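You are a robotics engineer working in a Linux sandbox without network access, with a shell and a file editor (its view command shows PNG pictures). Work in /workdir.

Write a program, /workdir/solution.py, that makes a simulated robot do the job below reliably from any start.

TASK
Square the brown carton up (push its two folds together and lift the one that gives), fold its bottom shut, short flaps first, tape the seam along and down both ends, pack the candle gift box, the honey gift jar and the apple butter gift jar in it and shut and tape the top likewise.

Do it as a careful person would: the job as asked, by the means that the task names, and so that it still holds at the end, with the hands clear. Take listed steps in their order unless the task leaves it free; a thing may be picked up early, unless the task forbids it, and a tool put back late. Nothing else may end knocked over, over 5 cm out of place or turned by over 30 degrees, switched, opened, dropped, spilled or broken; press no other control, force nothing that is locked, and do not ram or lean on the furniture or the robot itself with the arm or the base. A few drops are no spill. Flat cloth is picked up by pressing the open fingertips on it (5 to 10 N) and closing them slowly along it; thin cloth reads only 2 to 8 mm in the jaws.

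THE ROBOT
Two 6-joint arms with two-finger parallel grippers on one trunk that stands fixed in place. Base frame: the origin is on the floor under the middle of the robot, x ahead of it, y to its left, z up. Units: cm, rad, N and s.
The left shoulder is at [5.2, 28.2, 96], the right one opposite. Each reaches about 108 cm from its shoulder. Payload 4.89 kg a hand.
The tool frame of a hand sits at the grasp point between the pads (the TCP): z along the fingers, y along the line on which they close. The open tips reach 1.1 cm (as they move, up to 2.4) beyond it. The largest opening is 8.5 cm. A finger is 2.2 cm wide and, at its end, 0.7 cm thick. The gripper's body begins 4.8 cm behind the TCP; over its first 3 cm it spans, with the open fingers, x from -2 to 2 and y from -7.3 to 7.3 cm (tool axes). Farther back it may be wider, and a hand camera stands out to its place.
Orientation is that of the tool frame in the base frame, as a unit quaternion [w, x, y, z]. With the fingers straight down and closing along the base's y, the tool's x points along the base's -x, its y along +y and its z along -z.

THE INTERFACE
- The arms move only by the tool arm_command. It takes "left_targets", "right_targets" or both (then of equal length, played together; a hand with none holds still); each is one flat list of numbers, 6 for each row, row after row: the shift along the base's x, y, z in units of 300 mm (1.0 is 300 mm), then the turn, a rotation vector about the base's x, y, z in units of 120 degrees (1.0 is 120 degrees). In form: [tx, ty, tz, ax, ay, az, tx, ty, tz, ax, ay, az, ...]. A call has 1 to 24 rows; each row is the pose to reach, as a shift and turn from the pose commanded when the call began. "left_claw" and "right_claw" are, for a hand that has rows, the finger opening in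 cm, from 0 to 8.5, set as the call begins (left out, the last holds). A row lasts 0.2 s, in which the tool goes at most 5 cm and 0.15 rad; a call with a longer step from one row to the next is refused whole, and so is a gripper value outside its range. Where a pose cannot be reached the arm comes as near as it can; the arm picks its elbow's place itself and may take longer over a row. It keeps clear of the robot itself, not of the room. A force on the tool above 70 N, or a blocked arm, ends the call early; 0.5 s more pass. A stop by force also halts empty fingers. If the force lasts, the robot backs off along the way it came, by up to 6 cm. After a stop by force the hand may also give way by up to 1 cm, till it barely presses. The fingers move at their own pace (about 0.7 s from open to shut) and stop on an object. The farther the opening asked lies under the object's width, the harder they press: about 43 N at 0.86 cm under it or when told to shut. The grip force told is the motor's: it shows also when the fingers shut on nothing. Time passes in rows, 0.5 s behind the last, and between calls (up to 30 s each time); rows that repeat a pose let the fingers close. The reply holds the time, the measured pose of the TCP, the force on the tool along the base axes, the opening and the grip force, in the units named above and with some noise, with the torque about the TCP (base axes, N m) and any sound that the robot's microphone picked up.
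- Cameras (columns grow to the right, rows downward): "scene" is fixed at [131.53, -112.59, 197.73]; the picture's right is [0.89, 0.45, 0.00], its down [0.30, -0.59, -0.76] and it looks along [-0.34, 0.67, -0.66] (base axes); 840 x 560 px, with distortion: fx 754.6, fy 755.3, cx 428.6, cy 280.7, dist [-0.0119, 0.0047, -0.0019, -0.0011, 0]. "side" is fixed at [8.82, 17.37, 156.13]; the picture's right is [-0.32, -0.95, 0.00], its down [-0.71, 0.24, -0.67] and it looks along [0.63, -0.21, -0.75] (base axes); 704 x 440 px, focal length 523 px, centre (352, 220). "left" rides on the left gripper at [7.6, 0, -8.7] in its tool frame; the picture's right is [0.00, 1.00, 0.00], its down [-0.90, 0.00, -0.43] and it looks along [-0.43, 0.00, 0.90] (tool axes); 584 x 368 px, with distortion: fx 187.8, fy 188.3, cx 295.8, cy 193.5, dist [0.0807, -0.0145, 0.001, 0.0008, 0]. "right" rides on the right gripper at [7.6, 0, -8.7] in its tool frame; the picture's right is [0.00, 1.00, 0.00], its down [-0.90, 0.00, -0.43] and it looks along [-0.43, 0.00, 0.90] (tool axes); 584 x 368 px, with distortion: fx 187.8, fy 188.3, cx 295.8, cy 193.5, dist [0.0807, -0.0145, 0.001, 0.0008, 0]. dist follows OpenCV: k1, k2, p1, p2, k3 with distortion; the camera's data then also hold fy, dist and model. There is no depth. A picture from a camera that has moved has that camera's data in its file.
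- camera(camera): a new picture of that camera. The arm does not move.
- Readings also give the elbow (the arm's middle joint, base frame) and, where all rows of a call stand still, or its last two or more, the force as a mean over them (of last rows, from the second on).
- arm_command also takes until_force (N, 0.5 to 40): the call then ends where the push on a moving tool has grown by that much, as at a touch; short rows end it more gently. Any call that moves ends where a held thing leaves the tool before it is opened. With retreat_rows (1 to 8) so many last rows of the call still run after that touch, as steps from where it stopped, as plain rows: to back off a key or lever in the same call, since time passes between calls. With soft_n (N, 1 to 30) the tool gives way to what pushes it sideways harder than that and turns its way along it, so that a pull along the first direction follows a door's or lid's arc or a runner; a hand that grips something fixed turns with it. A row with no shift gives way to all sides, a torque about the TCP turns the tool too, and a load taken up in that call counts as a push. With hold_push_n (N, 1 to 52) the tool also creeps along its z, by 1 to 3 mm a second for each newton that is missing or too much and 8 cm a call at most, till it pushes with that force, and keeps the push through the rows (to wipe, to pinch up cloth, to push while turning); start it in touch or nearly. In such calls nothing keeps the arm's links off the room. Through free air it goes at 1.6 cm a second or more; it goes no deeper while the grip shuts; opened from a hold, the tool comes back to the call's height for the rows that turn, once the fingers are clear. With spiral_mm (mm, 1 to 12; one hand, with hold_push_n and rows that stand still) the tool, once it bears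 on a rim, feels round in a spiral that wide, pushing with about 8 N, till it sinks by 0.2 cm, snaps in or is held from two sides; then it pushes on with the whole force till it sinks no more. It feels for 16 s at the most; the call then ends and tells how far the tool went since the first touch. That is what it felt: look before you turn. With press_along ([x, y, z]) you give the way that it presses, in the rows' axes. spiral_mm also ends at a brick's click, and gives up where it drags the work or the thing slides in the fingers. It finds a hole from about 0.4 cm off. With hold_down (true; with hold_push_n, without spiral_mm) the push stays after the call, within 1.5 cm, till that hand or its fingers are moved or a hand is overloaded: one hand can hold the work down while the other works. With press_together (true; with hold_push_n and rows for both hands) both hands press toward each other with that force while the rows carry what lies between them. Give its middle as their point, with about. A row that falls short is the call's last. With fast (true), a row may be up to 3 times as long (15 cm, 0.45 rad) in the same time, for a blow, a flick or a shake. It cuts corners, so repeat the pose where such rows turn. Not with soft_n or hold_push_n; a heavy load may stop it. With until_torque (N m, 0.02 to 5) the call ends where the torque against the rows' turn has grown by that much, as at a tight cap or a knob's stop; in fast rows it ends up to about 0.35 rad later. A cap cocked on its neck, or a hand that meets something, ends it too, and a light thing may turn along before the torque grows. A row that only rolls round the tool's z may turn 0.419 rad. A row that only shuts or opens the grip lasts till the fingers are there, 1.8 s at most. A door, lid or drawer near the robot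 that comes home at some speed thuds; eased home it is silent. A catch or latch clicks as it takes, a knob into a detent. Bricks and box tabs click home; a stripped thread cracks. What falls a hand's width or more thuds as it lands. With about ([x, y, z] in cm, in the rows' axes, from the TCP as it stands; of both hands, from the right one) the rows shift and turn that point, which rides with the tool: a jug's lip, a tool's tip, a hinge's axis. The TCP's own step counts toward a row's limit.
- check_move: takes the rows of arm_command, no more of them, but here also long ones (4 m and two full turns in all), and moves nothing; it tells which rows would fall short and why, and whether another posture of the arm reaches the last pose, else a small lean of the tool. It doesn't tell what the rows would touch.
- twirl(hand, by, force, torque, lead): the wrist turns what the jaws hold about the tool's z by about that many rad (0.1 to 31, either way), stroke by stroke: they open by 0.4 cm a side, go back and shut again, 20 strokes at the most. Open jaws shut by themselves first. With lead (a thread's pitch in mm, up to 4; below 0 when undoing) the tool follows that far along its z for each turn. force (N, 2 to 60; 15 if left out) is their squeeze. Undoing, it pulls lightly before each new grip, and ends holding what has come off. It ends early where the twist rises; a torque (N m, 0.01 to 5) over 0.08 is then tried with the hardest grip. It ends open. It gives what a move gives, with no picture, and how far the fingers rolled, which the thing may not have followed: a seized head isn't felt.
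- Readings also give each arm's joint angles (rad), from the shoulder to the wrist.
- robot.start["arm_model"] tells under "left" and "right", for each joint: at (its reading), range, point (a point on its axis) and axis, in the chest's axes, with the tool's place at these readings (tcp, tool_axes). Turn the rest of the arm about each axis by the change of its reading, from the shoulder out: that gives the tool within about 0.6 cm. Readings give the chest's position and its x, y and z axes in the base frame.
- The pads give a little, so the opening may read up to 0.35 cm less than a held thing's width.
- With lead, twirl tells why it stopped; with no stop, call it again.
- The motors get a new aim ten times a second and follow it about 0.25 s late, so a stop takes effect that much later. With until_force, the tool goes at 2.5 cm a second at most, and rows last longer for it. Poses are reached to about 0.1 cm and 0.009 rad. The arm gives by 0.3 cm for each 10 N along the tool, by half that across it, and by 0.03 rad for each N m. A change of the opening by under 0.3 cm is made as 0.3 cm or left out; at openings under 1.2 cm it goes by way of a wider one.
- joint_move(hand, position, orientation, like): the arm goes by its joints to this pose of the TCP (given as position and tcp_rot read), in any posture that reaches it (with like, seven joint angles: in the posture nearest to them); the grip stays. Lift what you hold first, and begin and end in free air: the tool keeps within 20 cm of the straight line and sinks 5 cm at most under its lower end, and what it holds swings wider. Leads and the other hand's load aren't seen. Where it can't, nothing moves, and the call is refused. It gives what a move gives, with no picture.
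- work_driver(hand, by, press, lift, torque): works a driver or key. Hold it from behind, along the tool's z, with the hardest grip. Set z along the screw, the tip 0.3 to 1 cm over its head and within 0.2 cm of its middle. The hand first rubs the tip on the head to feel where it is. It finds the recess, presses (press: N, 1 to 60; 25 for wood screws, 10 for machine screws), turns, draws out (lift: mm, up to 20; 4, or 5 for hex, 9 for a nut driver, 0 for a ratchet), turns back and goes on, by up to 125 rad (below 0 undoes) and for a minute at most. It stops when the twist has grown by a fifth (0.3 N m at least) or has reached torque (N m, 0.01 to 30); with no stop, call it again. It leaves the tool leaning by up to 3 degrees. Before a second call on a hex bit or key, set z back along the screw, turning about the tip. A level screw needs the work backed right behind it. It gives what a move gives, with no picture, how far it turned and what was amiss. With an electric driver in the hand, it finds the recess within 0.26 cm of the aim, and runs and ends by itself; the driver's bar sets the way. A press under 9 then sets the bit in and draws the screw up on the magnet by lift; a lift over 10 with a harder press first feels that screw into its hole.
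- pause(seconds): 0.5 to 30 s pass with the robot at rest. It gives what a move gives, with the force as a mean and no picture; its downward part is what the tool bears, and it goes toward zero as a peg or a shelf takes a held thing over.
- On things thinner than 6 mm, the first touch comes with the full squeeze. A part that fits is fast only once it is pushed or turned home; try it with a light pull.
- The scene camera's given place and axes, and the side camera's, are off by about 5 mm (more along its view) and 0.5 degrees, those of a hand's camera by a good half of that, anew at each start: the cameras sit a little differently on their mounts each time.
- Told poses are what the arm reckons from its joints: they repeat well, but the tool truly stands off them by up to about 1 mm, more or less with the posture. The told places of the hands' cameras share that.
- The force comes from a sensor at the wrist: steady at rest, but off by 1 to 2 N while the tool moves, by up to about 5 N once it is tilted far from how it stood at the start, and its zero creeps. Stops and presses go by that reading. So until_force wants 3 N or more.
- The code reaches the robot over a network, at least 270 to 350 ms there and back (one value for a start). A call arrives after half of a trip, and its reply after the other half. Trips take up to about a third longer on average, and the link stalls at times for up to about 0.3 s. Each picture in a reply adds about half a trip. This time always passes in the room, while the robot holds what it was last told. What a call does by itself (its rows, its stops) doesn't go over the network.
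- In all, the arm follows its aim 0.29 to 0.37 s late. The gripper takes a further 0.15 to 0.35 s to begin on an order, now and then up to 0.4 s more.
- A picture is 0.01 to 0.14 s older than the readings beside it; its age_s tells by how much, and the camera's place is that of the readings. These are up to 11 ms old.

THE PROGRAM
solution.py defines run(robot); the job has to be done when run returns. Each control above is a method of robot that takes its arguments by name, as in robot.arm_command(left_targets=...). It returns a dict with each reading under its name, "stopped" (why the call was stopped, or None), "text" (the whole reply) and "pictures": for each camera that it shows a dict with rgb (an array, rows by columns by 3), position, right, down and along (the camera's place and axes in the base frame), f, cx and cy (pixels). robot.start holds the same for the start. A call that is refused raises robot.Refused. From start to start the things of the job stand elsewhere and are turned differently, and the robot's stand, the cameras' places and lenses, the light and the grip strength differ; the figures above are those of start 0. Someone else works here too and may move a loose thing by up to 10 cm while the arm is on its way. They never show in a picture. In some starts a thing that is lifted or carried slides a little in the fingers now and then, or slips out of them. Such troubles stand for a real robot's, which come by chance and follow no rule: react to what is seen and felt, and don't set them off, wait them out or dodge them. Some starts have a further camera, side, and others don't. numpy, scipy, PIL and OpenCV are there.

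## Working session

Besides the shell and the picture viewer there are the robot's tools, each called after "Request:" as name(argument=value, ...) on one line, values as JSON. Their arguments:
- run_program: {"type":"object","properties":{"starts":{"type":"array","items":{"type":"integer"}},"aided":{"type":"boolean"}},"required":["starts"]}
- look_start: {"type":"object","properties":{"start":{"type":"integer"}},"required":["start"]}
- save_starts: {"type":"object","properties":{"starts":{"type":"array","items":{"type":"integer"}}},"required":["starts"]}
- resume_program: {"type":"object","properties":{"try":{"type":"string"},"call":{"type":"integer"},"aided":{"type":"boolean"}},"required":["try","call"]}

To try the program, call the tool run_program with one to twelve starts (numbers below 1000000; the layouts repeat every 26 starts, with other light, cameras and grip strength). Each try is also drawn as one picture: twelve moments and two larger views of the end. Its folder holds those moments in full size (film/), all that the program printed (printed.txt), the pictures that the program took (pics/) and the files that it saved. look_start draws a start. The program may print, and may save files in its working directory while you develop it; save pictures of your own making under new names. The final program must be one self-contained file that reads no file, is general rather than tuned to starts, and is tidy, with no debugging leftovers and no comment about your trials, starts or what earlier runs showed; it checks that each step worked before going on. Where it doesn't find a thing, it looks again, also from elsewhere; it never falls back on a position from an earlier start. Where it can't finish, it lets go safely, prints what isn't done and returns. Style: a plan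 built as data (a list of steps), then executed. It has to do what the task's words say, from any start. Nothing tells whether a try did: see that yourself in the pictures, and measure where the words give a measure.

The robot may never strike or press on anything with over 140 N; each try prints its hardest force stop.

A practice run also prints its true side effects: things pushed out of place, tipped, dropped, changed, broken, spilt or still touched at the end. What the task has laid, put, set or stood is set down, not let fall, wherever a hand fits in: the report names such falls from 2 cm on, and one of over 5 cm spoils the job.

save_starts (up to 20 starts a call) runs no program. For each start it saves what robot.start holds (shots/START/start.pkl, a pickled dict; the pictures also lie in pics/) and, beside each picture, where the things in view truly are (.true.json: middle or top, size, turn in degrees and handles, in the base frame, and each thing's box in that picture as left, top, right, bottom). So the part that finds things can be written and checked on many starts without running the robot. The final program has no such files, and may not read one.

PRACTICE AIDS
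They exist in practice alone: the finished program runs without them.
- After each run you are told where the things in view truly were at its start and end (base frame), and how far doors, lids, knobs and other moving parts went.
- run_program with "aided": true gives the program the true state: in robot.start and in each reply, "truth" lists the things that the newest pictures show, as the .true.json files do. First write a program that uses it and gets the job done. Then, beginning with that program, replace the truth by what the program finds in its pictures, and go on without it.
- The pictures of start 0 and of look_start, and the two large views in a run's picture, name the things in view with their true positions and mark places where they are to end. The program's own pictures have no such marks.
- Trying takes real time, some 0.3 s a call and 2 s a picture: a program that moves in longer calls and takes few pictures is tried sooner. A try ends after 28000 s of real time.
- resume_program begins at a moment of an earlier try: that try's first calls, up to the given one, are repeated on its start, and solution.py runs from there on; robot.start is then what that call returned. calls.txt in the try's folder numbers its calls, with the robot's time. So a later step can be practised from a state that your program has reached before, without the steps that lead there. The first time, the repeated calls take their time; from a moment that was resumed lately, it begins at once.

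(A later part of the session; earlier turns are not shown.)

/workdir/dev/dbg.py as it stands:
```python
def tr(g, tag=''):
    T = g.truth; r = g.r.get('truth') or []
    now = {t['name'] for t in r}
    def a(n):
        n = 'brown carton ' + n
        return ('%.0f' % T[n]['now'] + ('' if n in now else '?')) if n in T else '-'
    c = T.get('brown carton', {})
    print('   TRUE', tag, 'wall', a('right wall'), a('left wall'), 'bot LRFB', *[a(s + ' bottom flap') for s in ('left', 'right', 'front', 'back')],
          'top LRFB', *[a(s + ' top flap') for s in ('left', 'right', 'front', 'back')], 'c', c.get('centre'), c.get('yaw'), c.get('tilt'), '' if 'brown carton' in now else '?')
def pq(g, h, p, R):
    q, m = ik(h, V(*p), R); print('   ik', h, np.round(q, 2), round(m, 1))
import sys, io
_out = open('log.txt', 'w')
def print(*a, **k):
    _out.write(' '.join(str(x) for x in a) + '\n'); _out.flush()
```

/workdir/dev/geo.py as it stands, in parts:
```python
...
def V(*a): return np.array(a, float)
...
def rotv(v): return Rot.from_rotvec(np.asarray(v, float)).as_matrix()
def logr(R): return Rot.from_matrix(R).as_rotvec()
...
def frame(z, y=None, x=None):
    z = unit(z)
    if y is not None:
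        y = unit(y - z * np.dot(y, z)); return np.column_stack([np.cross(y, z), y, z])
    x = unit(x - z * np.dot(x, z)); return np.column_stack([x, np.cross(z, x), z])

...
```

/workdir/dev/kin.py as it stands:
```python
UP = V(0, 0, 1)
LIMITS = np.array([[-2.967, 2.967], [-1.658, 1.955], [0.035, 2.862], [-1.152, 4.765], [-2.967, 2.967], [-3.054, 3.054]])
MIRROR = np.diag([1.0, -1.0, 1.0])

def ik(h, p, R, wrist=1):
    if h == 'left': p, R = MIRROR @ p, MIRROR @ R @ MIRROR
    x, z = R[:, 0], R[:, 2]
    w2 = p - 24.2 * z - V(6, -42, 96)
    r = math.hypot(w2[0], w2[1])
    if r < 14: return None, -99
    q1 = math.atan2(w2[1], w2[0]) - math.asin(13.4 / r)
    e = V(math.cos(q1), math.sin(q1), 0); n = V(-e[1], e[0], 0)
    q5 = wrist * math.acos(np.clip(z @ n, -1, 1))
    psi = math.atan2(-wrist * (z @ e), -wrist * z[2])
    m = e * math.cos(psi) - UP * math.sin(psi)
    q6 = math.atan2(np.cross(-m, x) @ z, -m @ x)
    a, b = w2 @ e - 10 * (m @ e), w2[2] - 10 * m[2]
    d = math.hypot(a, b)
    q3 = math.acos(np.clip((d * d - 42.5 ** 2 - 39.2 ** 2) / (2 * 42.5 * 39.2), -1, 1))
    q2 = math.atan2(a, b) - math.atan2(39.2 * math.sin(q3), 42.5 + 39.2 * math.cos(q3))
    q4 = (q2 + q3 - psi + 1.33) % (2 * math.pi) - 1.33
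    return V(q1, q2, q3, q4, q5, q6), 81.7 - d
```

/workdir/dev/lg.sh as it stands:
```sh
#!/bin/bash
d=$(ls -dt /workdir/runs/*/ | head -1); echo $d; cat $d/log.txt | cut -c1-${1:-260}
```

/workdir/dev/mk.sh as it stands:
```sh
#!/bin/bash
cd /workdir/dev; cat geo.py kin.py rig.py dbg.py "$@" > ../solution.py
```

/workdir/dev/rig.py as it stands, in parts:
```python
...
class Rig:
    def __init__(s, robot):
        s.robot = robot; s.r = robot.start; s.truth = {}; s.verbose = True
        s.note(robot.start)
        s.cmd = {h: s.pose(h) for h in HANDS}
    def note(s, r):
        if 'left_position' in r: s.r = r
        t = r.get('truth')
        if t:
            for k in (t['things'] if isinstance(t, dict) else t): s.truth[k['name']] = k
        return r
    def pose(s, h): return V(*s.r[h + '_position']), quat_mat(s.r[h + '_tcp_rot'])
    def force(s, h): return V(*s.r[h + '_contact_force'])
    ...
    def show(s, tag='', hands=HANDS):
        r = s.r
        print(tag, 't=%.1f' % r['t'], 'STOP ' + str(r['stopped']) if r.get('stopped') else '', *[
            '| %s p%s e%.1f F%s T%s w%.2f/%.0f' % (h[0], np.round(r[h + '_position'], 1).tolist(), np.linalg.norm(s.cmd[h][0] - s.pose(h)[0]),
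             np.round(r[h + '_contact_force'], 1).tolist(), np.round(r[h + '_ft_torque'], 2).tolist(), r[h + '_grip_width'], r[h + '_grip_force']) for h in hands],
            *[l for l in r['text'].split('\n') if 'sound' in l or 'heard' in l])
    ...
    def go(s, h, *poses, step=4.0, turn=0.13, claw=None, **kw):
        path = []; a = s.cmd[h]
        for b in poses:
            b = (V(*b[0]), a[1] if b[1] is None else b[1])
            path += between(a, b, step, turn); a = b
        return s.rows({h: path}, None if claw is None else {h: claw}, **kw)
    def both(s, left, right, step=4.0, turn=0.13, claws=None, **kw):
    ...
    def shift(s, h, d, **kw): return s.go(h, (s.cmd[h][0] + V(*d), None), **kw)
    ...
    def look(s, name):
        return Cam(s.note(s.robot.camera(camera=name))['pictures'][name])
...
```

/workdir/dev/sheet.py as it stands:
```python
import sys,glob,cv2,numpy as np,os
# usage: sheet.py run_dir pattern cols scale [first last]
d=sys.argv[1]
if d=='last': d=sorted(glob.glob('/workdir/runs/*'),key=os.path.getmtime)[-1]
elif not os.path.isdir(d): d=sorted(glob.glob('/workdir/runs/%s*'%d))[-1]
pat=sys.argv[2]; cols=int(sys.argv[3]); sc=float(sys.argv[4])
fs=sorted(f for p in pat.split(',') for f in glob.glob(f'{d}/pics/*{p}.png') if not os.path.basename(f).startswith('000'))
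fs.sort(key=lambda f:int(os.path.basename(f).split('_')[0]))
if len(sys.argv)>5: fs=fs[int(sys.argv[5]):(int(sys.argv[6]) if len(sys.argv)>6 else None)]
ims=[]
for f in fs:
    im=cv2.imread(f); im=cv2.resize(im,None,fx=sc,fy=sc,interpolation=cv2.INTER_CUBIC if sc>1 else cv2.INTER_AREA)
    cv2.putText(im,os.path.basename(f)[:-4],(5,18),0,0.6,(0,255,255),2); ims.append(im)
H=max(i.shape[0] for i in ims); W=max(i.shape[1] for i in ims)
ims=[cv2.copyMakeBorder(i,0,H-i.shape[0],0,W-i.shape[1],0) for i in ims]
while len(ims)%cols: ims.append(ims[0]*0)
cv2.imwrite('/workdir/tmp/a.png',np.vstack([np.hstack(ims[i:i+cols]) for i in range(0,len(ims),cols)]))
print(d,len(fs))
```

```bash
cd /workdir/dev; ./lg.sh; python3 sheet.py last side,left,right 3 0.8
```

```text
/workdir/runs/005_start0/
   TRUE  wall 2 2 bot LRFB 0 -0 0 0 top LRFB 0 -0 0 0 c [76.7, -4.6, 74.2] -45.0 0 
   ik left [ 0.28  0.71  1.81  2.91  1.37 -0.46] 31.3
   ik right [-0.05  1.09  0.94  2.34  1.25 -2.36] 8.9
pre t=5.2  | l p[66.8, 5.3, 78.0] e0.1 F[0.4, 0.5, 0.6] T[-0.04, 0.04, 0.0] w5.04/0 | r p[96.2, -25.4, 79.0] e0.0 F[1.5, -0.8, -0.2] T[0.12, 0.2, 0.06] w0.00/32
L down t=7.6 STOP stopped in row 8 (left hand): the force on the tool changed by as much as was asked; the commanded pose now lies on the row's line, as far along as the tool got | l p[66.8, 5.3, 76.4] e0.0 F[0.6, 0.1, 0.6] T[0.02, 0.02, -0.01] w5.04/0 | r p[9
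 t=8.8  | l p[66.8, 5.3, 76.6] e0.1 F[0.7, -0.2, 0.6] T[0.06, 0.08, 0.01] w5.04/0 | r p[96.2, -25.4, 79.0] e0.0 F[1.2, -0.6, -0.1] T[0.11, 0.16, 0.02] w0.00/32
R down t=12.0 STOP stopped in row 12 (right hand): the force on the tool changed by as much as was asked; the commanded pose now lies on the row's line, as far along as the tool got | l p[66.8, 5.3, 76.6] e0.1 F[0.9, -0.6, 0.7] T[0.12, 0.12, 0.01] w5.04/0 | r 
 t=13.2  | l p[66.8, 5.3, 76.6] e0.1 F[0.9, -0.5, 0.6] T[0.09, 0.11, 0.0] w5.04/0 | r p[96.2, -25.4, 76.6] e0.0 F[0.7, -1.9, -0.7] T[0.26, 0.09, 0.04] w0.00/32
push t=18.5 STOP stopped in row 20 (right hand): the force on the tool changed by as much as was asked; the commanded pose now lies on the row's line, as far along as the tool got | l p[66.7, 5.5, 76.8] e0.3 F[0.0, 0.7, 2.5] T[0.06, 0.07, 0.03] w5.04/0 | r p[9
   TRUE  wall 2 2 bot LRFB -0 -0 0 0 top LRFB 0 -0 0 0 c [74.6, -2.6, 74.2] -45.0 0 
6 t=21.4  | l p[66.7, 5.5, 76.8] e0.3 F[0.8, 0.2, 2.0] T[0.06, 0.07, 0.02] w5.04/1 | r p[93.0, -22.4, 78.2] e0.1 F[1.0, -0.8, -0.6] T[0.12, 0.13, 0.0] w0.00/31
   TRUE  wall 2 2 bot LRFB -0 -0 0 0 top LRFB 0 -0 0 0 c [74.6, -2.6, 74.2] -45.0 0 
12 t=22.9  | l p[66.7, 5.5, 76.8] e0.3 F[0.7, 0.2, 2.0] T[0.04, 0.08, 0.02] w5.04/0 | r p[92.9, -22.2, 79.7] e0.1 F[0.7, -0.8, -0.9] T[0.16, 0.07, -0.02] w0.00/32
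   TRUE  wall 2 2 bot LRFB -0 -0 0 0 top LRFB 0 -0 0 0 c [74.6, -2.6, 74.2] -45.0 0 
20 t=24.4  | l p[66.6, 5.5, 76.8] e0.3 F[0.7, 0.1, 2.1] T[0.05, 0.06, 0.01] w5.04/0 | r p[92.4, -21.7, 81.2] e0.1 F[0.7, -1.1, -0.8] T[0.19, 0.08, 0.01] w0.00/32
   TRUE  wall 2 2 bot LRFB -0 -0 0 0 top LRFB 0 -0 0 0 c [74.6, -2.6, 74.2] -45.0 0 
30 t=26.6  | l p[66.6, 5.5, 76.8] e0.3 F[0.8, -0.3, 1.8] T[0.03, 0.07, 0.0] w5.04/0 | r p[91.6, -20.9, 83.4] e0.1 F[0.5, -1.0, -0.9] T[0.18, 0.04, -0.03] w0.00/32
   TRUE  wall 2 2 bot LRFB -0 -0 0 0 top LRFB 0 -0 0 0 c [74.6, -2.6, 74.2] -45.0 0 
45 t=28.7  | l p[66.6, 5.5, 76.8] e0.3 F[0.5, -0.1, 2.1] T[0.04, 0.05, 0.02] w5.04/0 | r p[90.0, -19.3, 86.2] e0.1 F[1.1, -1.5, -0.9] T[0.24, 0.11, 0.04] w0.00/32
   TRUE  wall 2 2 bot LRFB -0 -0 0 0 top LRFB 0 -0 0 0 c [74.6, -2.6, 74.2] -45.0 0 
60 t=30.8  | l p[66.6, 5.5, 76.8] e0.3 F[0.5, 0.0, 1.8] T[0.02, 0.05, 0.0] w5.04/0 | r p[87.8, -17.1, 88.3] e0.1 F[1.3, -1.0, -1.0] T[0.19, 0.13, 0.03] w0.00/33
   TRUE  wall 2 2 bot LRFB -0 -0 0 0 top LRFB 0 -0 0 0 c [74.6, -2.6, 74.2] -45.0 0 
75 t=33.5  | l p[66.7, 5.5, 76.8] e0.3 F[0.6, -0.2, 1.8] T[0.02, 0.06, 0.0] w5.04/0 | r p[85.2, -14.5, 89.7] e0.1 F[0.9, -1.5, -0.9] T[0.25, 0.11, 0.04] w0.00/32
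   TRUE  wall 2 2 bot LRFB -0 -0 0 0 top LRFB 0 -0 0 0 c [74.6, -2.6, 74.2] -45.0 0 
90 t=35.8  | l p[66.7, 5.5, 76.8] e0.3 F[0.7, 0.0, 1.9] T[0.03, 0.04, 0.02] w5.04/0 | r p[82.4, -11.8, 90.2] e0.1 F[0.7, -1.0, -0.4] T[0.14, 0.09, 0.0] w0.00/32
   TRUE  wall 2 2 bot LRFB -0 -0 0 0 top LRFB 0 -0 0 0 c [74.6, -2.6, 74.2] -45.0 0 
back t=38.9  | l p[66.6, 5.5, 76.8] e0.3 F[0.3, 0.1, 2.2] T[0.04, 0.06, 0.01] w5.04/0 | r p[86.7, -16.0, 90.1] e0.1 F[0.4, -0.5, -0.2] T[0.08, 0.08, -0.03] w0.00/33
   TRUE  wall 2 2 bot LRFB -0 -0 0 0 top LRFB 0 -0 0 0 c [74.6, -2.6, 74.2] -45.0 0 
   TRUE  wall 2 2 bot LRFB -0 -0 0 0 top LRFB 0 -0 0 0 c [74.6, -2.6, 74.2] -45.0 0 
/workdir/runs/005_start0 8
```

View /workdir/tmp/a.png

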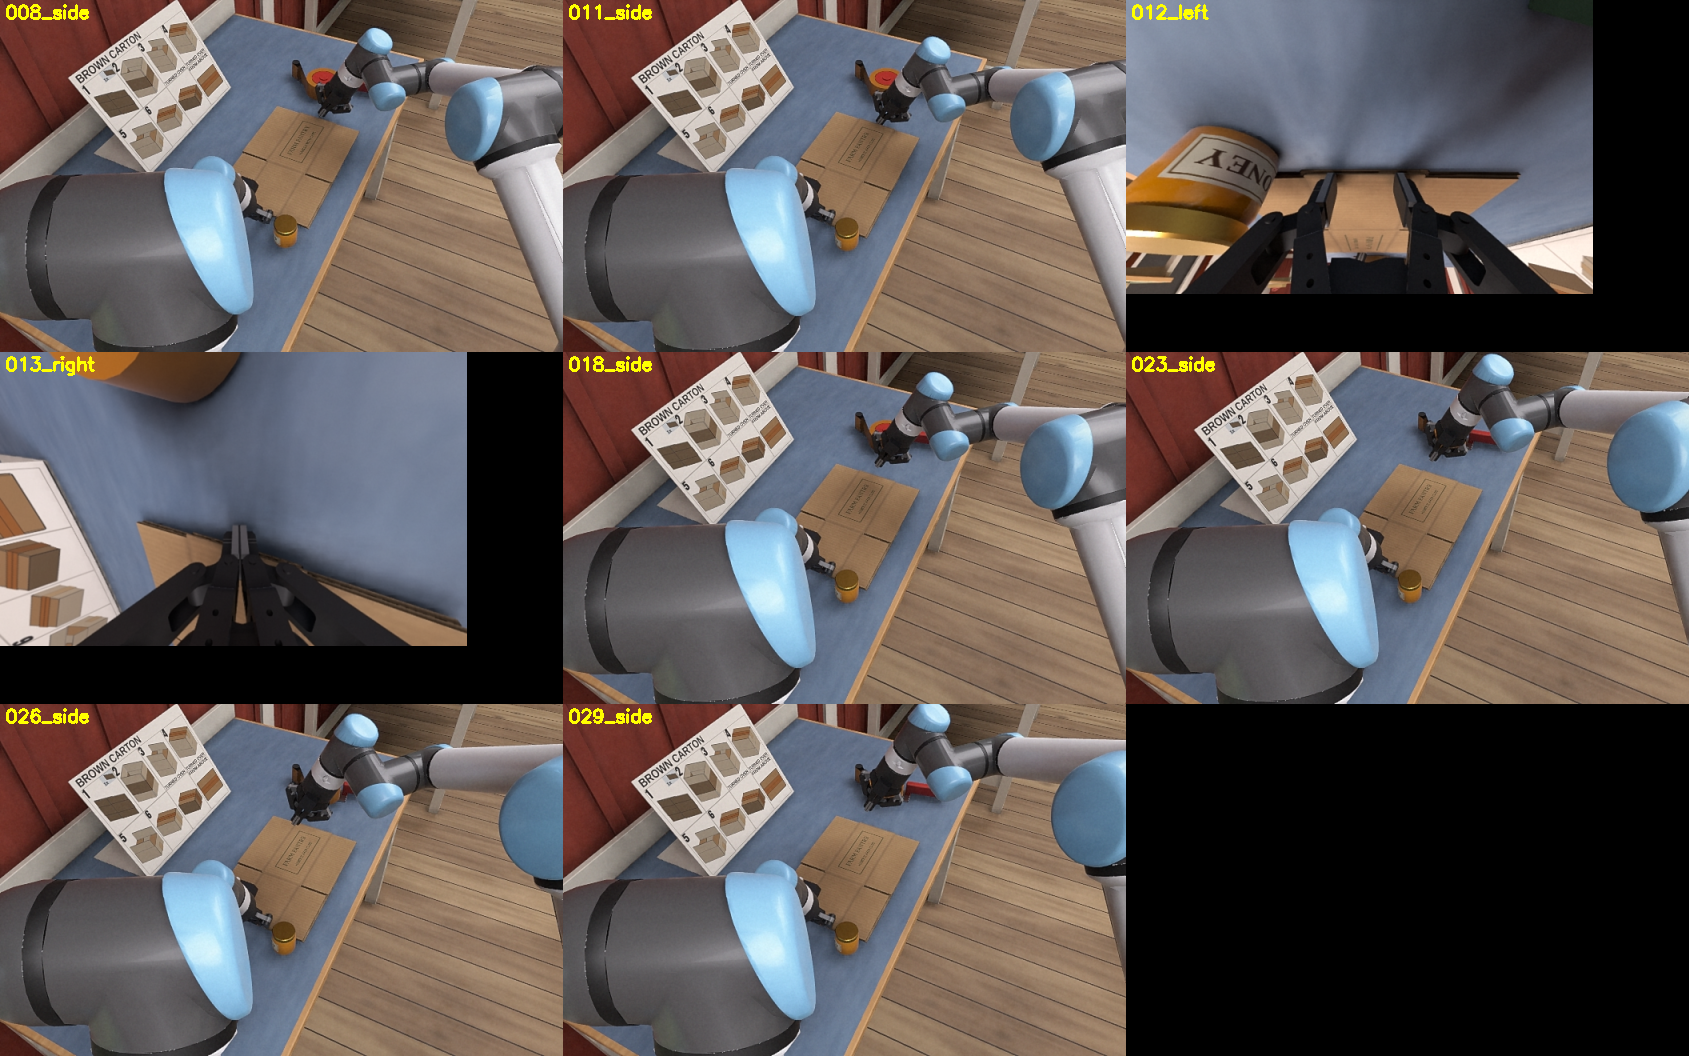

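```bash
cd /workdir/dev; python3 - <<'EOF'
s=open('rig.py').read()
s=s.replace("""'STOP ' + str(r['stopped']) if r.get('stopped') else ''""","""'STOP ' + str(r['stopped'])[10:62] if r.get('stopped') else ''""")
s=s.replace("""'| %s p%s e%.1f F%s T%s w%.2f/%.0f' % (h[0], np.round(r[h + '_position'], 1).tolist(), np.linalg.norm(s.cmd[h][0] - s.pose(h)[0]),
             np.round(r[h + '_contact_force'], 1).tolist(), np.round(r[h + '_ft_torque'], 2).tolist(), r[h + '_grip_width'], r[h + '_grip_force'])""",
"""'| %s p %.1f %.1f %.1f e%.1f F %.1f %.1f %.1f w%.1f' % (h[0], *(s.axes.T @ (s.pose(h)[0] - s.origin)), np.linalg.norm(s.cmd[h][0] - s.pose(h)[0]),
             *(s.axes.T @ s.force(h)), r[h + '_grip_width'])""")
s=s.replace("s.verbose = True","s.axes = np.eye(3); s.origin = V(0, 0, 0)")
open('rig.py','w').write(s)
s=open('dbg.py').read()
s=s.replace("""'   TRUE', tag, 'wall', a('right wall'), a('left wall'), 'bot LRFB'""","""'   T', tag, 'wall', a('right wall') if 'brown carton right wall' in now else a('left wall'), 'bot'""").replace("'top LRFB'","'top'")
open('dbg.py','w').write(s)
EOF
cat > e2.py <<'EOF'
def run(robot):
    g = Rig(robot); tr(g)
    c = g.truth['brown carton']; yaw = math.radians(c['yaw']); O = V(*c['centre'][:2], 74)
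    u = V(math.cos(yaw), math.sin(yaw), 0); v = np.cross(UP, u)
    g.origin = O; g.axes = np.column_stack([u, v, UP])
    RL = frame(-UP, x=-u); RR = frame(-UP, x=-u)
    pL = O + u * -13.0 + UP * 4; pR = O + u * 28.5 + UP * 4
    pq(g, 'left', pL, RL); pq(g, 'right', pR, RR)
    g.both([(pL + UP * 10, RL), (pL, RL)], [(pR + UP * 10, RR), (pR, RR)], claws={'left': 5, 'right': 5}); g.show('pre')
    g.shift('left', (0, 0, -4), step=0.3, until_force=4); g.show('L down')
    g.shift('left', (0, 0, 0.1))
    g.shift('right', (0, 0, -4), step=0.3, until_force=4); g.show('R down')
    g.shift('right', (0, 0, 0.1))
    g.shift('right', -u * 5, step=0.25, until_force=12); g.show('push'); tr(g)
    g.look('scene'); g.look('left'); g.look('right')
    p0 = g.cmd['right'][0]
    for th in (3, 6, 12, 20, 30, 45, 60, 70):
        t = math.radians(th)
        g.go('right', (p0 + u * (15 * (math.cos(t) - 1) - 0.3) + UP * 15 * math.sin(t) * (1 if th < 20 else 0.9), None), step=0.7); g.show(th); tr(g)
        if th in (20, 60): g.look('scene')
EOF
./mk.sh e2.py
```

```text
(no output)
```

Request:
run_program(starts=[18], aided=true)

```text
start 18: the program ran to its end; ended at 32 s after 19 calls; force stops 2, the hardest at 81 N; side effects: gift carton right is still touched; gift carton left is still touched; picture: runs/006_start18/film.png
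truly, at the start (base frame, cm): brown carton middle [72.0, -9.8, 74.2], turned -39.0 degrees; candle gift box middle [52.3, 15.0, 75.6], turned 80.0 degrees; brown carton inside top [68.8, -13.6, 81.8], turned -39.0 degrees; honey gift jar middle [37.5, 8.6, 77.0], turned 74.0 degrees; apple butter gift jar middle [46.7, 2.0, 77.0], turned -151.0 degrees; brown carton left bottom flap middle [63.6, -14.5, 74.8], turned to 0.0 degrees (shut 90.0, open 0.0); brown carton front bottom flap middle [66.0, -17.0, 74.2], turned to 0.0 degrees (shut 90.0, open 0.0); brown carton left top flap middle [75.0, -0.6, 74.8], turned to 0.0 degrees (shut 90.0, open 0.0); brown carton back bottom flap middle [77.6, -26.5, 75.1], turned to 0.0 degrees (shut 90.0, open 0.0); brown carton front top flap middle [77.9, -2.5, 74.2], turned to 0.0 degrees (shut 90.0, open 0.0); brown carton left wall middle [69.3, -7.5, 74.8], turned to 2.0 degrees (shut 90.0, open 0.0); brown carton right bottom flap middle [80.6, -28.5, 74.4], turned to -0.0 degrees (shut 90.0, open 0.0); leaflet middle [102.3, 16.4, 87.3], turned -49.0 degrees
truly, at the end (base frame, cm): brown carton middle [68.0, -7.0, 78.6], turned -40.0 degrees; candle gift box middle [52.3, 15.0, 75.6], turned 80.0 degrees; brown carton inside top [62.4, -8.8, 85.6], turned -40.0 degrees; honey gift jar middle [37.5, 8.6, 77.0], turned 74.0 degrees; apple butter gift jar middle [46.7, 2.0, 77.0], turned -151.0 degrees; brown carton left wall middle [65.3, -4.8, 77.8], turned to 2.0 degrees (shut 90.0, open 0.0); brown carton right wall middle [80.9, -17.8, 86.3], turned to 2.0 degrees (shut 90.0, open 0.0); brown carton left top flap middle [71.1, 2.1, 77.8], turned to 0.0 degrees (shut 90.0, open 0.0); brown carton left bottom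 flap middle [59.5, -11.7, 77.8], turned to 0.0 degrees (shut 90.0, open 0.0); brown carton back wall middle [78.2, -15.6, 85.5], turned to 178.0 degrees (shut 90.0, open 0.0); brown carton right top flap middle [86.6, -10.9, 86.3], turned to -0.0 degrees (shut 90.0, open 0.0); brown carton right bottom flap middle [75.1, -24.7, 86.3], turned to -0.0 degrees (shut 90.0, open 0.0); brown carton front top flap middle [74.0, 0.2, 78.6], turned to 0.0 degrees (shut 90.0, open 0.0); brown carton front bottom flap middle [61.9, -14.2, 78.6], turned to -0.0 degrees (shut 90.0, open 0.0); brown carton back top flap middle [84.2, -8.4, 85.5], turned to 0.0 degrees (shut 90.0, open 0.0); brown carton back bottom flap middle [72.1, -22.8, 85.5], turned to 0.0 degrees (shut 90.0, open 0.0)
truly, parts that move: brown carton left bottom flap turns from 90 (shut) to 0 (open) degrees: 0 at the start, 0 to 0 on the way, 0 at the end; brown carton front bottom flap turns from 90 (shut) to 0 (open) degrees: 0 at the start, 0 to 0 on the way, -0 at the end; brown carton left top flap turns from 90 (shut) to 0 (open) degrees: 0 at the start, 0 to 0 on the way, 0 at the end; brown carton back bottom flap turns from 90 (shut) to 0 (open) degrees: 0 at the start, 0 to 0 on the way, 0 at the end; brown carton front top flap turns from 90 (shut) to 0 (open) degrees: 0 at the start, 0 to 0 on the way, 0 at the end; brown carton left wall turns from 90 (shut) to 0 (open) degrees: 2 at the start, 2 to 2.1 on the way, 2 at the end; brown carton right bottom flap turns from 90 (shut) to 0 (open) degrees: -0 at the start, -0 to -0 on the way, -0 at the end; brown carton right wall turns from 90 (shut) to 0 (open) degrees: 2 at the start, 2 to 2 on the way, 2 at the end
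```

```bash
cd /workdir/dev; ./lg.sh; python3 sheet.py last scene,left,right 3 0.7
```

```text
/workdir/runs/006_start18/
   T  wall 2 bot 0 -0 0 0 top 0 - 0 - c [72.0, -9.8, 74.2] -39.0 0 
   ik left [ 0.47  0.76  1.5   2.25  1.57 -0.21] 21.8
   ik right [0.01 1.22 0.56 1.78 1.57 0.69] 3.2
pre t=3.9  | l p -13.0 -0.0 4.0 e0.0 F 0.7 0.1 -0.2 w5.0 | r p 28.5 0.0 4.0 e0.1 F -0.1 0.2 0.6 w5.0
L down t=6.5 STOP  row 9 (left hand): the force on the tool changed by | l p -13.0 -0.1 2.1 e0.0 F 1.0 -0.1 1.0 w5.0 | r p 28.5 0.0 4.0 e0.1 F 0.1 0.1 0.0 w5.0
R down t=10.4 STOP  row 9 (right hand): the force on the tool changed b | l p -13.0 -0.0 2.2 e0.0 F 0.8 -0.0 -0.1 w5.0 | r p 28.5 0.0 2.1 e0.0 F -0.0 0.2 0.6 w5.0
push t=15.3 STOP  row 14 (right hand): the force on the tool changed  | l p -13.3 -0.1 2.2 e0.3 F -0.8 0.7 -0.2 w5.0 | r p 26.0 -0.0 2.2 e0.0 F 1.1 -0.0 -0.8 w5.0
   T  wall 2 bot 0 -0 0 0 top 0 -0 0 0 c [71.0, -9.2, 74.2] -39.0 0 
3 t=18.3  | l p -13.4 -0.1 2.2 e0.4 F -4.8 0.5 0.3 w5.0 | r p 25.8 0.0 3.0 e0.2 F 5.7 -0.4 -1.0 w5.0
   T  wall 2 bot 0 -0 0 0 top 0 -0? 0 0 c [70.9, -9.1, 74.4] -39.0 1 
6 t=19.7  | l p -13.4 -0.1 2.2 e0.4 F -5.5 0.9 0.7 w5.0 | r p 25.8 -0.0 3.8 e0.2 F 6.4 -0.1 -1.1 w5.0
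   T  wall 2 bot 0 -0 0 0 top 0 -0? 0 0 c [70.9, -9.1, 74.6] -39.0 2 
12 t=21.3  | l p -13.4 -0.1 2.2 e0.5 F -6.5 0.7 1.0 w5.0 | r p 25.6 -0.0 5.3 e0.3 F 7.6 -0.3 -0.3 w5.0
   T  wall 2 bot 0 -0 0 0 top 0 -0? 0 0 c [70.8, -9.0, 75.1] -39.0 5 
20 t=22.9  | l p -13.6 -0.1 2.2 e0.6 F -11.0 0.4 2.0 w5.0 | r p 25.3 -0.1 6.9 e0.5 F 13.5 -0.1 0.6 w5.0
   T  wall 2 bot 0 -0 0 0 top 0 -0? 0 0 c [70.7, -8.9, 75.6] -39.0 7 
30 t=25.1  | l p -13.8 -0.1 2.1 e0.9 F -19.5 0.1 4.1 w5.0 | r p 24.6 -0.2 9.3 e1.0 F 24.7 -0.1 3.8 w5.0
   T  wall 2 bot 0 -0 0 0 top 0 -0 0 0 c [70.4, -8.8, 76.3] -39.0 11 
45 t=27.3  | l p -14.3 -0.1 2.2 e1.4 F -37.0 0.1 7.5 w5.0 | r p 23.1 -0.3 12.9 e2.2 F 46.6 -0.3 13.5 w5.1
   T  wall 2 bot 0 -0 0 0 top 0 -0 0 0 c [69.8, -8.3, 77.4] -39.0 17 
60 t=29.2 STOP  row 6 (right hand): the force on the tool passed it | l p -14.8 -0.1 2.2 e1.9 F -2.2 0.3 -0.3 w5.0 | r p 21.9 -0.3 15.0 e0.0 F 2.9 -0.1 0.5 w4.1
   T  wall 2 bot 0 -0 -0 0 top 0 -0 0 0 c [69.2, -8.0, 78.0] -40.0 20 
70 t=32.2 STOP  row 9 (right hand): the force on the tool passed it | l p -16.1 -0.1 2.2 e3.2 F -4.8 0.5 1.1 w5.0 | r p 19.6 -0.5 17.0 e0.0 F 3.9 -0.6 1.0 w5.0
   T  wall 2 bot 0 -0 -0 0 top 0 -0 0 0 c [67.9, -7.0, 78.6] -40.0 24 
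/workdir/runs/006_start18 5
```

View /workdir/tmp/a.png

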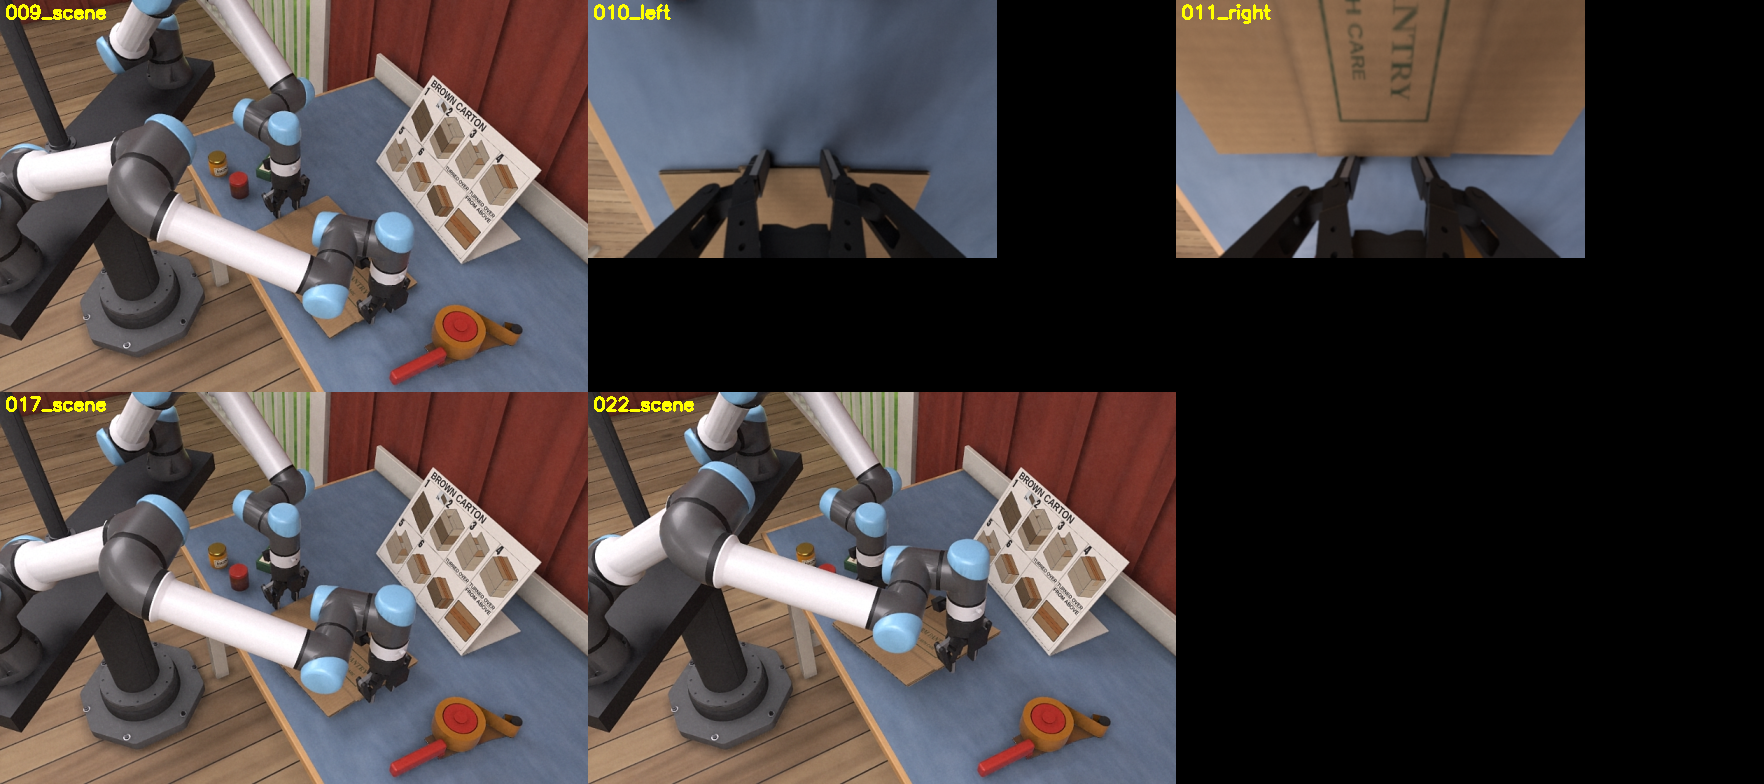

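```bash
cd /workdir/dev; python3 - <<'EOF'
s=open('dbg.py').read()
s=s.replace("""'   T', tag, 'wall', a('right wall') if 'brown carton right wall' in now else a('left wall'), 'bot'""","""'   T', tag, 'wall', T['brown carton right wall' if 'brown carton right wall' in now else 'brown carton left wall']['now'], 'bot'""")
s+='''
def wall(g):
    for t in g.r.get('truth') or []:
        if t['name'] in ('brown carton right wall', 'brown carton left wall'): return t['now']
'''
open('dbg.py','w').write(s)
EOF
cat > e2.py <<'EOF'
def run(robot):
    g = Rig(robot); tr(g)
    def fr():
        c = g.truth['brown carton']; yaw = math.radians(c['yaw']); O = V(*c['centre'][:2], 74)
        u = V(math.cos(yaw), math.sin(yaw), 0); v = np.cross(UP, u)
        g.origin = O; g.axes = np.column_stack([u, v, UP]); return O, u, v
    for bl, zl, br, zr in ((0, 0.05, 0, 0.05), (8, 0.0, 0, 0.85), (8, 0, 8, 0.65), (8, 0, -10, 0.3)):
        O, u, v = fr()
        RL = rotv(-v * math.radians(bl)) @ frame(-UP, x=-u); RR = rotv(v * math.radians(br)) @ frame(-UP, x=-u)
        pL = O + u * -13.0 + UP * 4; pR = O + u * 28.3 + UP * 4
        g.both([(pL + UP * 3, RL), (pL, RL)], [(pR + UP * 3, RR), (pR, RR)], claws={'left': 5, 'right': 5})
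        g.shift('left', (0, 0, -4), step=0.3, until_force=4)
        g.shift('left', (0, 0, zl))
        g.shift('right', (0, 0, -4), step=0.3, until_force=4)
        g.shift('right', (0, 0, zr))
        g.shift('right', -u * 4, step=0.25, until_force=8); g.show('variant %s' % [bl, zl, br, zr]); tr(g)
        for k in range(3):
            g.both([(g.cmd['left'][0] + u * 0.45, None)], [(g.cmd['right'][0] - u * 0.55, None)], step=0.2); g.show(wall(g))
        print('   rot', np.round(np.degrees(logr(g.pose('left')[1] @ g.cmd['left'][1].T) @ v), 1), np.round(np.degrees(logr(g.pose('right')[1] @ g.cmd['right'][1].T) @ v), 1))
        for k in range(3):
            g.shift('right', UP * 0.5, step=0.2); g.show(wall(g))
        tr(g)
        if wall(g) > 4: return
        g.shift('right', -UP * 1.5, step=0.4)
        g.both([(g.cmd['left'][0] - u * 2, None)], [(g.cmd['right'][0] + u * 2.5, None)], step=0.5)
EOF
./mk.sh e2.py
```

```text
(no output)
```

Request:
run_program(starts=[18], aided=true)

```text
start 18: the program ran to its end; ended at 25 s after 12 calls; force stops 0; side effects: gift carton is still touched; gift carton right is still touched; gift carton back is still touched; gift carton left is still touched; picture: runs/007_start18/film.png
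truly, at the start (base frame, cm): brown carton middle [72.0, -9.8, 74.2], turned -39.0 degrees; candle gift box middle [52.3, 15.0, 75.6], turned 80.0 degrees; brown carton inside top [68.8, -13.6, 81.8], turned -39.0 degrees; honey gift jar middle [37.5, 8.6, 77.0], turned 74.0 degrees; apple butter gift jar middle [46.7, 2.0, 77.0], turned -151.0 degrees; brown carton left bottom flap middle [63.6, -14.5, 74.8], turned to 0.0 degrees (shut 90.0, open 0.0); brown carton front bottom flap middle [66.0, -17.0, 74.2], turned to 0.0 degrees (shut 90.0, open 0.0); brown carton left top flap middle [75.0, -0.6, 74.8], turned to 0.0 degrees (shut 90.0, open 0.0); brown carton back bottom flap middle [77.6, -26.5, 75.1], turned to 0.0 degrees (shut 90.0, open 0.0); brown carton front top flap middle [77.9, -2.5, 74.2], turned to 0.0 degrees (shut 90.0, open 0.0); brown carton left wall middle [69.3, -7.5, 74.8], turned to 2.0 degrees (shut 90.0, open 0.0); brown carton right bottom flap middle [80.6, -28.5, 74.4], turned to -0.0 degrees (shut 90.0, open 0.0); leaflet middle [102.3, 16.4, 87.3], turned -49.0 degrees
truly, at the end (base frame, cm): brown carton middle [71.1, -9.4, 74.2], turned -39.0 degrees; candle gift box middle [52.3, 15.0, 75.6], turned 80.0 degrees; brown carton inside top [67.9, -13.2, 81.8], turned -39.0 degrees; honey gift jar middle [37.5, 8.6, 77.0], turned 74.0 degrees; apple butter gift jar middle [46.7, 2.0, 77.0], turned -151.0 degrees; brown carton left wall middle [68.2, -7.1, 75.8], turned to 9.7 degrees (shut 90.0, open 0.0); brown carton right wall middle [85.3, -21.1, 75.4], turned to 9.7 degrees (shut 90.0, open 0.0); brown carton back wall middle [82.5, -18.8, 77.1], turned to 170.3 degrees (shut 90.0, open 0.0); brown carton left top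 flap middle [74.0, -0.1, 75.8], turned to 0.0 degrees (shut 90.0, open 0.0); brown carton left bottom flap middle [62.5, -14.0, 75.8], turned to 0.0 degrees (shut 90.0, open 0.0); brown carton right top flap middle [91.0, -14.1, 75.4], turned to -0.0 degrees (shut 90.0, open 0.0); brown carton right bottom flap middle [79.6, -28.0, 75.4], turned to -0.0 degrees (shut 90.0, open 0.0); brown carton back top flap middle [88.4, -11.5, 77.1], turned to 0.0 degrees (shut 90.0, open 0.0); brown carton front top flap middle [77.0, -2.1, 74.2], turned to 0.0 degrees (shut 90.0, open 0.0); brown carton back bottom flap middle [76.5, -26.0, 77.1], turned to 0.0 degrees (shut 90.0, open 0.0); brown carton front bottom flap middle [65.1, -16.6, 74.2], turned to 0.0 degrees (shut 90.0, open 0.0)
truly, parts that move: brown carton left bottom flap turns from 90 (shut) to 0 (open) degrees: 0 at the start, 0 to 0 on the way, 0 at the end; brown carton front bottom flap turns from 90 (shut) to 0 (open) degrees: 0 at the start, 0 to 0 on the way, 0 at the end; brown carton left top flap turns from 90 (shut) to 0 (open) degrees: 0 at the start, 0 to 0 on the way, 0 at the end; brown carton back bottom flap turns from 90 (shut) to 0 (open) degrees: 0 at the start, 0 to 0 on the way, 0 at the end; brown carton front top flap turns from 90 (shut) to 0 (open) degrees: 0 at the start, 0 to 0 on the way, 0 at the end; brown carton left wall turns from 90 (shut) to 0 (open) degrees: 2 at the start, 2 to 9.7 on the way, 9.7 at the end; brown carton right bottom flap turns from 90 (shut) to 0 (open) degrees: -0 at the start, -0 to -0 on the way, -0 at the end; brown carton right wall turns from 90 (shut) to 0 (open) degrees: 2 at the start, 2 to 9.7 on the way, 9.7 at the end
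```

```bash
cd /workdir/dev; ./lg.sh
```

```text
/workdir/runs/007_start18/
   T  wall 2.0 bot 0 -0 0 0 top 0 - 0 - c [72.0, -9.8, 74.2] -39.0 0 
variant [0, 0.05, 0, 0.05] t=14.7 STOP  row 12 (right hand): the force on the tool changed  | l p -13.1 -0.1 2.1 e0.2 F -0.0 0.4 -0.3 w5.0 | r p 26.1 -0.1 2.2 e0.0 F 1.1 0.6 -0.8 w5.0
   T  wall 2.0 bot 0 -0 0 0 top 0 -0 0 0 c [71.1, -9.3, 74.2] -39.0 0 
2.0 t=16.3  | l p -13.1 -0.1 2.1 e0.6 F -13.7 1.7 3.5 w5.0 | r p 26.1 -0.1 2.2 e0.6 F 13.7 0.1 -0.5 w5.0
2.9 t=18.0  | l p -13.0 -0.1 2.1 e1.0 F -28.1 0.3 7.3 w5.0 | r p 26.1 -0.2 2.4 e1.2 F 28.8 -0.5 0.3 w5.0
3.6 t=19.6  | l p -13.0 -0.1 2.1 e1.4 F -39.2 0.7 10.3 w5.0 | r p 26.0 -0.3 2.6 e1.7 F 41.9 1.1 1.0 w5.0
   rot 2.2 -1.5
5.8 t=21.3  | l p -13.0 -0.1 2.1 e1.4 F -38.8 0.9 9.9 w5.0 | r p 26.0 -0.3 3.2 e1.7 F 40.0 -0.1 1.7 w5.0
7.8 t=22.9  | l p -13.0 -0.1 2.1 e1.4 F -39.0 0.8 10.1 w5.0 | r p 25.9 -0.3 3.7 e1.6 F 39.0 -0.7 2.6 w5.0
9.7 t=24.4  | l p -13.0 -0.1 2.1 e1.4 F -38.9 0.8 9.9 w5.0 | r p 25.9 -0.3 4.2 e1.6 F 37.7 -0.5 3.0 w5.0
   T  wall 9.7 bot 0 -0 0 0 top 0 -0 0 0 c [71.1, -9.4, 74.2] -39.0 0 
```

```bash
cd /workdir/dev; cat >> dbg.py <<'EOF'
def cframe(g):
    c = g.truth['brown carton']; yaw = math.radians(c['yaw']); O = V(*c['centre'][:2], 74)
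    u = V(math.cos(yaw), math.sin(yaw), 0); v = np.cross(UP, u)
    g.origin = O; g.axes = np.column_stack([u, v, UP]); return O, u, v
def rad(d): return math.radians(d)
EOF
cat > e2.py <<'EOF'
def run(robot):
    g = Rig(robot); tr(g)
    O, u, v = cframe(g)
    R0 = frame(-UP, x=-u)
    pl, pr = g.pose('left')[0], g.pose('right')[0]
    g.cmd = {'left': (pl + u * 1.4 - UP * 0.2, R0), 'right': (pr - u * 1.6, R0)}
    def right(th, pen, dz):
        t = rad(th)
        return O + u * (11 + 15 * math.cos(t) + 0.35 * math.sin(t) + 1.1 - pen) + UP * (0.35 + 15 * math.sin(t) + dz)
    for th, pen, dz, lp in ((20, 1.0, 1.2, 0.8), (30, 0.5, 0.8, 0.4), (45, 0.3, 0.3, 0.2), (60, 0.2, 0, 0.1), (75, 0.2, -0.5, 0.1)):
        g.both([(pl + u * lp + UP * 0.05, R0)], [(right(th, pen, dz), R0)], step=1); g.show(wall(g))
    g.look('scene')
    RL = rotv(-v * rad(45)) @ R0
    pl2 = O + u * (-11.35 - 1.1 * 0.7 - 2.1 * 0.7) + UP * 3.3
    g.go('left', (pl2, RL), step=1); g.show(wall(g)); tr(g)
    for th in (90, 105, 120, 130):
        g.go('right', *[(right(a, 0.1, -0.8) + u * max(0, a - 90) * 0.03, R0) for a in np.linspace(75, th, 5)], step=1.5); g.show(wall(g)); tr(g)
        g.look('scene')
        g.go('right', *[(right(a, -1, -0.8), R0) for a in np.linspace(th, 45, 5)], step=1.5); g.show(wall(g))
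        g.note(robot.pause(seconds=5)); tr(g)
EOF
./mk.sh e2.py
```

```text
(no output)
```

Request:
resume_program(try="007_start18", call=12, aided=true)

```text
start 18: the program ran to its end; ended at 89 s after 23 calls; force stops 0; side effects: gift carton is still touched; gift carton right is still touched; picture: runs/008_start18/film.png
truly, at the start (base frame, cm): brown carton middle [72.0, -9.8, 74.2], turned -39.0 degrees; candle gift box middle [52.3, 15.0, 75.6], turned 80.0 degrees; brown carton inside top [68.8, -13.6, 81.8], turned -39.0 degrees; honey gift jar middle [37.5, 8.6, 77.0], turned 74.0 degrees; apple butter gift jar middle [46.7, 2.0, 77.0], turned -151.0 degrees; brown carton left bottom flap middle [63.6, -14.5, 74.8], turned to 0.0 degrees (shut 90.0, open 0.0); brown carton front bottom flap middle [66.0, -17.0, 74.2], turned to 0.0 degrees (shut 90.0, open 0.0); brown carton left top flap middle [75.0, -0.6, 74.8], turned to 0.0 degrees (shut 90.0, open 0.0); brown carton back bottom flap middle [77.6, -26.5, 75.1], turned to 0.0 degrees (shut 90.0, open 0.0); brown carton front top flap middle [77.9, -2.5, 74.2], turned to 0.0 degrees (shut 90.0, open 0.0); brown carton left wall middle [69.3, -7.5, 74.8], turned to 2.0 degrees (shut 90.0, open 0.0); brown carton right bottom flap middle [80.6, -28.5, 74.4], turned to -0.0 degrees (shut 90.0, open 0.0); leaflet middle [102.3, 16.4, 87.3], turned -49.0 degrees
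truly, at the end (base frame, cm): brown carton middle [70.1, -8.4, 75.9], turned -39.0 degrees; candle gift box middle [52.3, 15.0, 75.6], turned 80.0 degrees; brown carton inside top [67.9, -13.0, 83.5], turned -39.0 degrees; honey gift jar middle [37.5, 8.6, 77.0], turned 74.0 degrees; apple butter gift jar middle [46.7, 2.0, 77.0], turned -151.0 degrees; brown carton right wall middle [77.5, -14.4, 81.8], turned to 110.4 degrees (shut 90.0, open 0.0); brown carton left wall middle [60.3, -0.6, 85.2], turned to 110.4 degrees (shut 90.0, open 0.0); brown carton right top flap middle [83.2, -7.4, 81.8], turned to -0.0 degrees (shut 90.0, open 0.0); brown carton right bottom flap middle [71.9, -21.4, 81.7], turned to -0.0 degrees (shut 90.0, open 0.0); brown carton left bottom flap middle [54.7, -7.6, 85.2], turned to 0.0 degrees (shut 90.0, open 0.0); brown carton left top flap middle [66.0, 6.4, 85.2], turned to 0.0 degrees (shut 90.0, open 0.0); brown carton back wall middle [67.8, -6.6, 91.0], turned to 69.6 degrees (shut 90.0, open 0.0); brown carton front bottom flap middle [64.2, -15.7, 75.9], turned to 0.0 degrees (shut 90.0, open 0.0); brown carton front top flap middle [76.0, -1.1, 76.0], turned to 0.0 degrees (shut 90.0, open 0.0); brown carton back top flap middle [73.7, 0.7, 91.0], turned to 0.0 degrees (shut 90.0, open 0.0); brown carton back bottom flap middle [61.9, -13.9, 91.0], turned to 0.0 degrees (shut 90.0, open 0.0)
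truly, parts that move: brown carton left bottom flap turns from 90 (shut) to 0 (open) degrees: 0 at the start, 0 to 0 on the way, 0 at the end; brown carton front bottom flap turns from 90 (shut) to 0 (open) degrees: 0 at the start, 0 to 0 on the way, 0 at the end; brown carton left top flap turns from 90 (shut) to 0 (open) degrees: 0 at the start, 0 to 0 on the way, 0 at the end; brown carton back bottom flap turns from 90 (shut) to 0 (open) degrees: 0 at the start, 0 to 0 on the way, 0 at the end; brown carton front top flap turns from 90 (shut) to 0 (open) degrees: 0 at the start, 0 to 0 on the way, 0 at the end; brown carton left wall turns from 90 (shut) to 0 (open) degrees: 2 at the start, 2 to 135 on the way, 110.4 at the end; brown carton right bottom flap turns from 90 (shut) to 0 (open) degrees: -0 at the start, -0 to -0 on the way, -0 at the end; brown carton right wall turns from 90 (shut) to 0 (open) degrees: 2 at the start, 2 to 135 on the way, 110.4 at the end
```

```bash
cd /workdir/dev; ./lg.sh; python3 sheet.py last scene 3 0.7
```

```text
/workdir/runs/008_start18/
   T  wall 9.7 bot 0 -0 0 0 top 0 -0 0 0 c [71.1, -9.4, 74.2] -39.0 0 
19.2 t=26.0  | l p -12.1 0.2 2.1 e0.8 F -22.0 0.7 1.2 w5.0 | r p 26.4 0.1 6.6 e1.1 F 22.8 -0.7 4.1 w5.0
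26.9 t=27.6  | l p -12.3 0.1 2.1 e0.6 F -12.3 0.3 -1.0 w5.0 | r p 25.5 0.2 8.4 e0.8 F 14.2 -0.4 3.5 w5.0
40.8 t=29.4  | l p -12.4 0.1 2.1 e0.6 F -12.5 -0.8 -1.1 w5.0 | r p 23.5 0.2 11.4 e0.8 F 15.9 -0.0 9.3 w5.1
60.6 t=31.2  | l p -12.3 0.2 2.2 e0.3 F -3.4 -0.1 -2.1 w5.0 | r p 20.0 0.2 12.9 e0.6 F 3.7 0.4 1.8 w5.0
75.8 t=32.9  | l p -12.5 0.2 2.4 e0.6 F -18.6 -0.8 3.0 w5.0 | r p 16.9 0.2 14.1 e0.9 F 18.1 -0.4 2.1 w5.0
78.8 t=35.8  | l p -13.8 0.1 3.4 e0.3 F 0.7 0.8 -2.9 w5.0 | r p 16.3 0.3 13.8 e0.6 F 1.8 -0.3 0.3 w5.0
   T  wall 78.8 bot 0 -0 0 0 top 0 -0 0 0 c [70.7, -9.1, 75.5] -39.0 6 
94.0 t=37.8  | l p -13.8 0.0 3.4 e0.2 F 0.5 0.4 -2.8 w5.0 | r p 12.6 0.3 14.0 e0.7 F 1.9 -0.1 0.2 w5.0
   T  wall 94.0 bot 0 -0 0 0 top 0 -0 0 0 c [70.7, -9.1, 75.4] -39.0 6 
40.3 t=41.0  | l p -13.8 0.0 3.4 e0.2 F 1.4 0.1 -2.1 w5.0 | r p 24.1 0.3 9.6 e0.6 F -0.0 -0.3 0.0 w5.0
   T  wall 40.2 bot 0 -0 0 0 top 0 -0 0 0 c [70.7, -9.1, 75.3] -39.0 6 
111.0 t=50.6  | l p -13.8 0.0 3.4 e0.2 F -0.0 0.4 -3.2 w5.0 | r p 9.1 0.3 13.5 e0.6 F 1.6 -0.1 1.6 w5.0
   T  wall 111.0 bot 0 -0 0 0 top 0 -0 0 0 c [70.6, -9.1, 75.5] -39.0 7 
49.8 t=54.7  | l p -13.8 0.0 3.4 e0.2 F 1.6 0.1 -1.9 w5.0 | r p 24.1 0.3 9.7 e0.6 F 0.2 -0.4 -0.2 w5.0
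   T  wall 49.7 bot 0 -0 0 0 top 0 -0 0 0 c [70.7, -9.1, 75.3] -39.0 6 
133.6 t=64.3  | l p -13.9 0.1 3.5 e0.4 F -1.8 0.1 -2.4 w5.0 | r p 6.0 0.3 12.0 e0.7 F 5.4 0.0 2.5 w5.0
   T  wall 133.6 bot 0 -0 0 0 top 0 -0 0 0 c [70.5, -8.9, 76.8] -39.0 14 
70.3 t=69.2  | l p -13.8 0.0 3.4 e0.2 F 1.5 -0.2 -1.6 w5.0 | r p 24.1 0.3 9.6 e0.6 F -0.5 -0.2 -0.1 w5.0
   T  wall 70.2 bot 0 -0 0 0? top 0 -0 0 0 c [70.2, -8.6, 75.9] -39.0 9 
135.0 t=80.4  | l p -14.3 -0.0 3.5 e0.8 F -17.4 1.3 -5.9 w5.0 | r p 5.0 0.3 11.8 e1.4 F 25.1 -1.9 20.6 w4.9
   T  wall 135.0 bot 0 -0 0 0 top 0 -0 0 0 c [70.1, -8.4, 76.7] -39.0 13 
110.7 t=82.8 STOP  row 6 (right hand): the held thing left the tool; t | l p -13.8 0.0 3.4 e0.2 F 0.8 -0.3 -2.2 w5.0 | r p 8.8 0.3 13.2 e0.0 F 0.2 0.3 -0.3 w5.1
   T  wall 110.4 bot 0 -0 0 0 top 0 -0 0 0 c [70.1, -8.4, 75.9] -39.0 9 
/workdir/runs/008_start18 5
```

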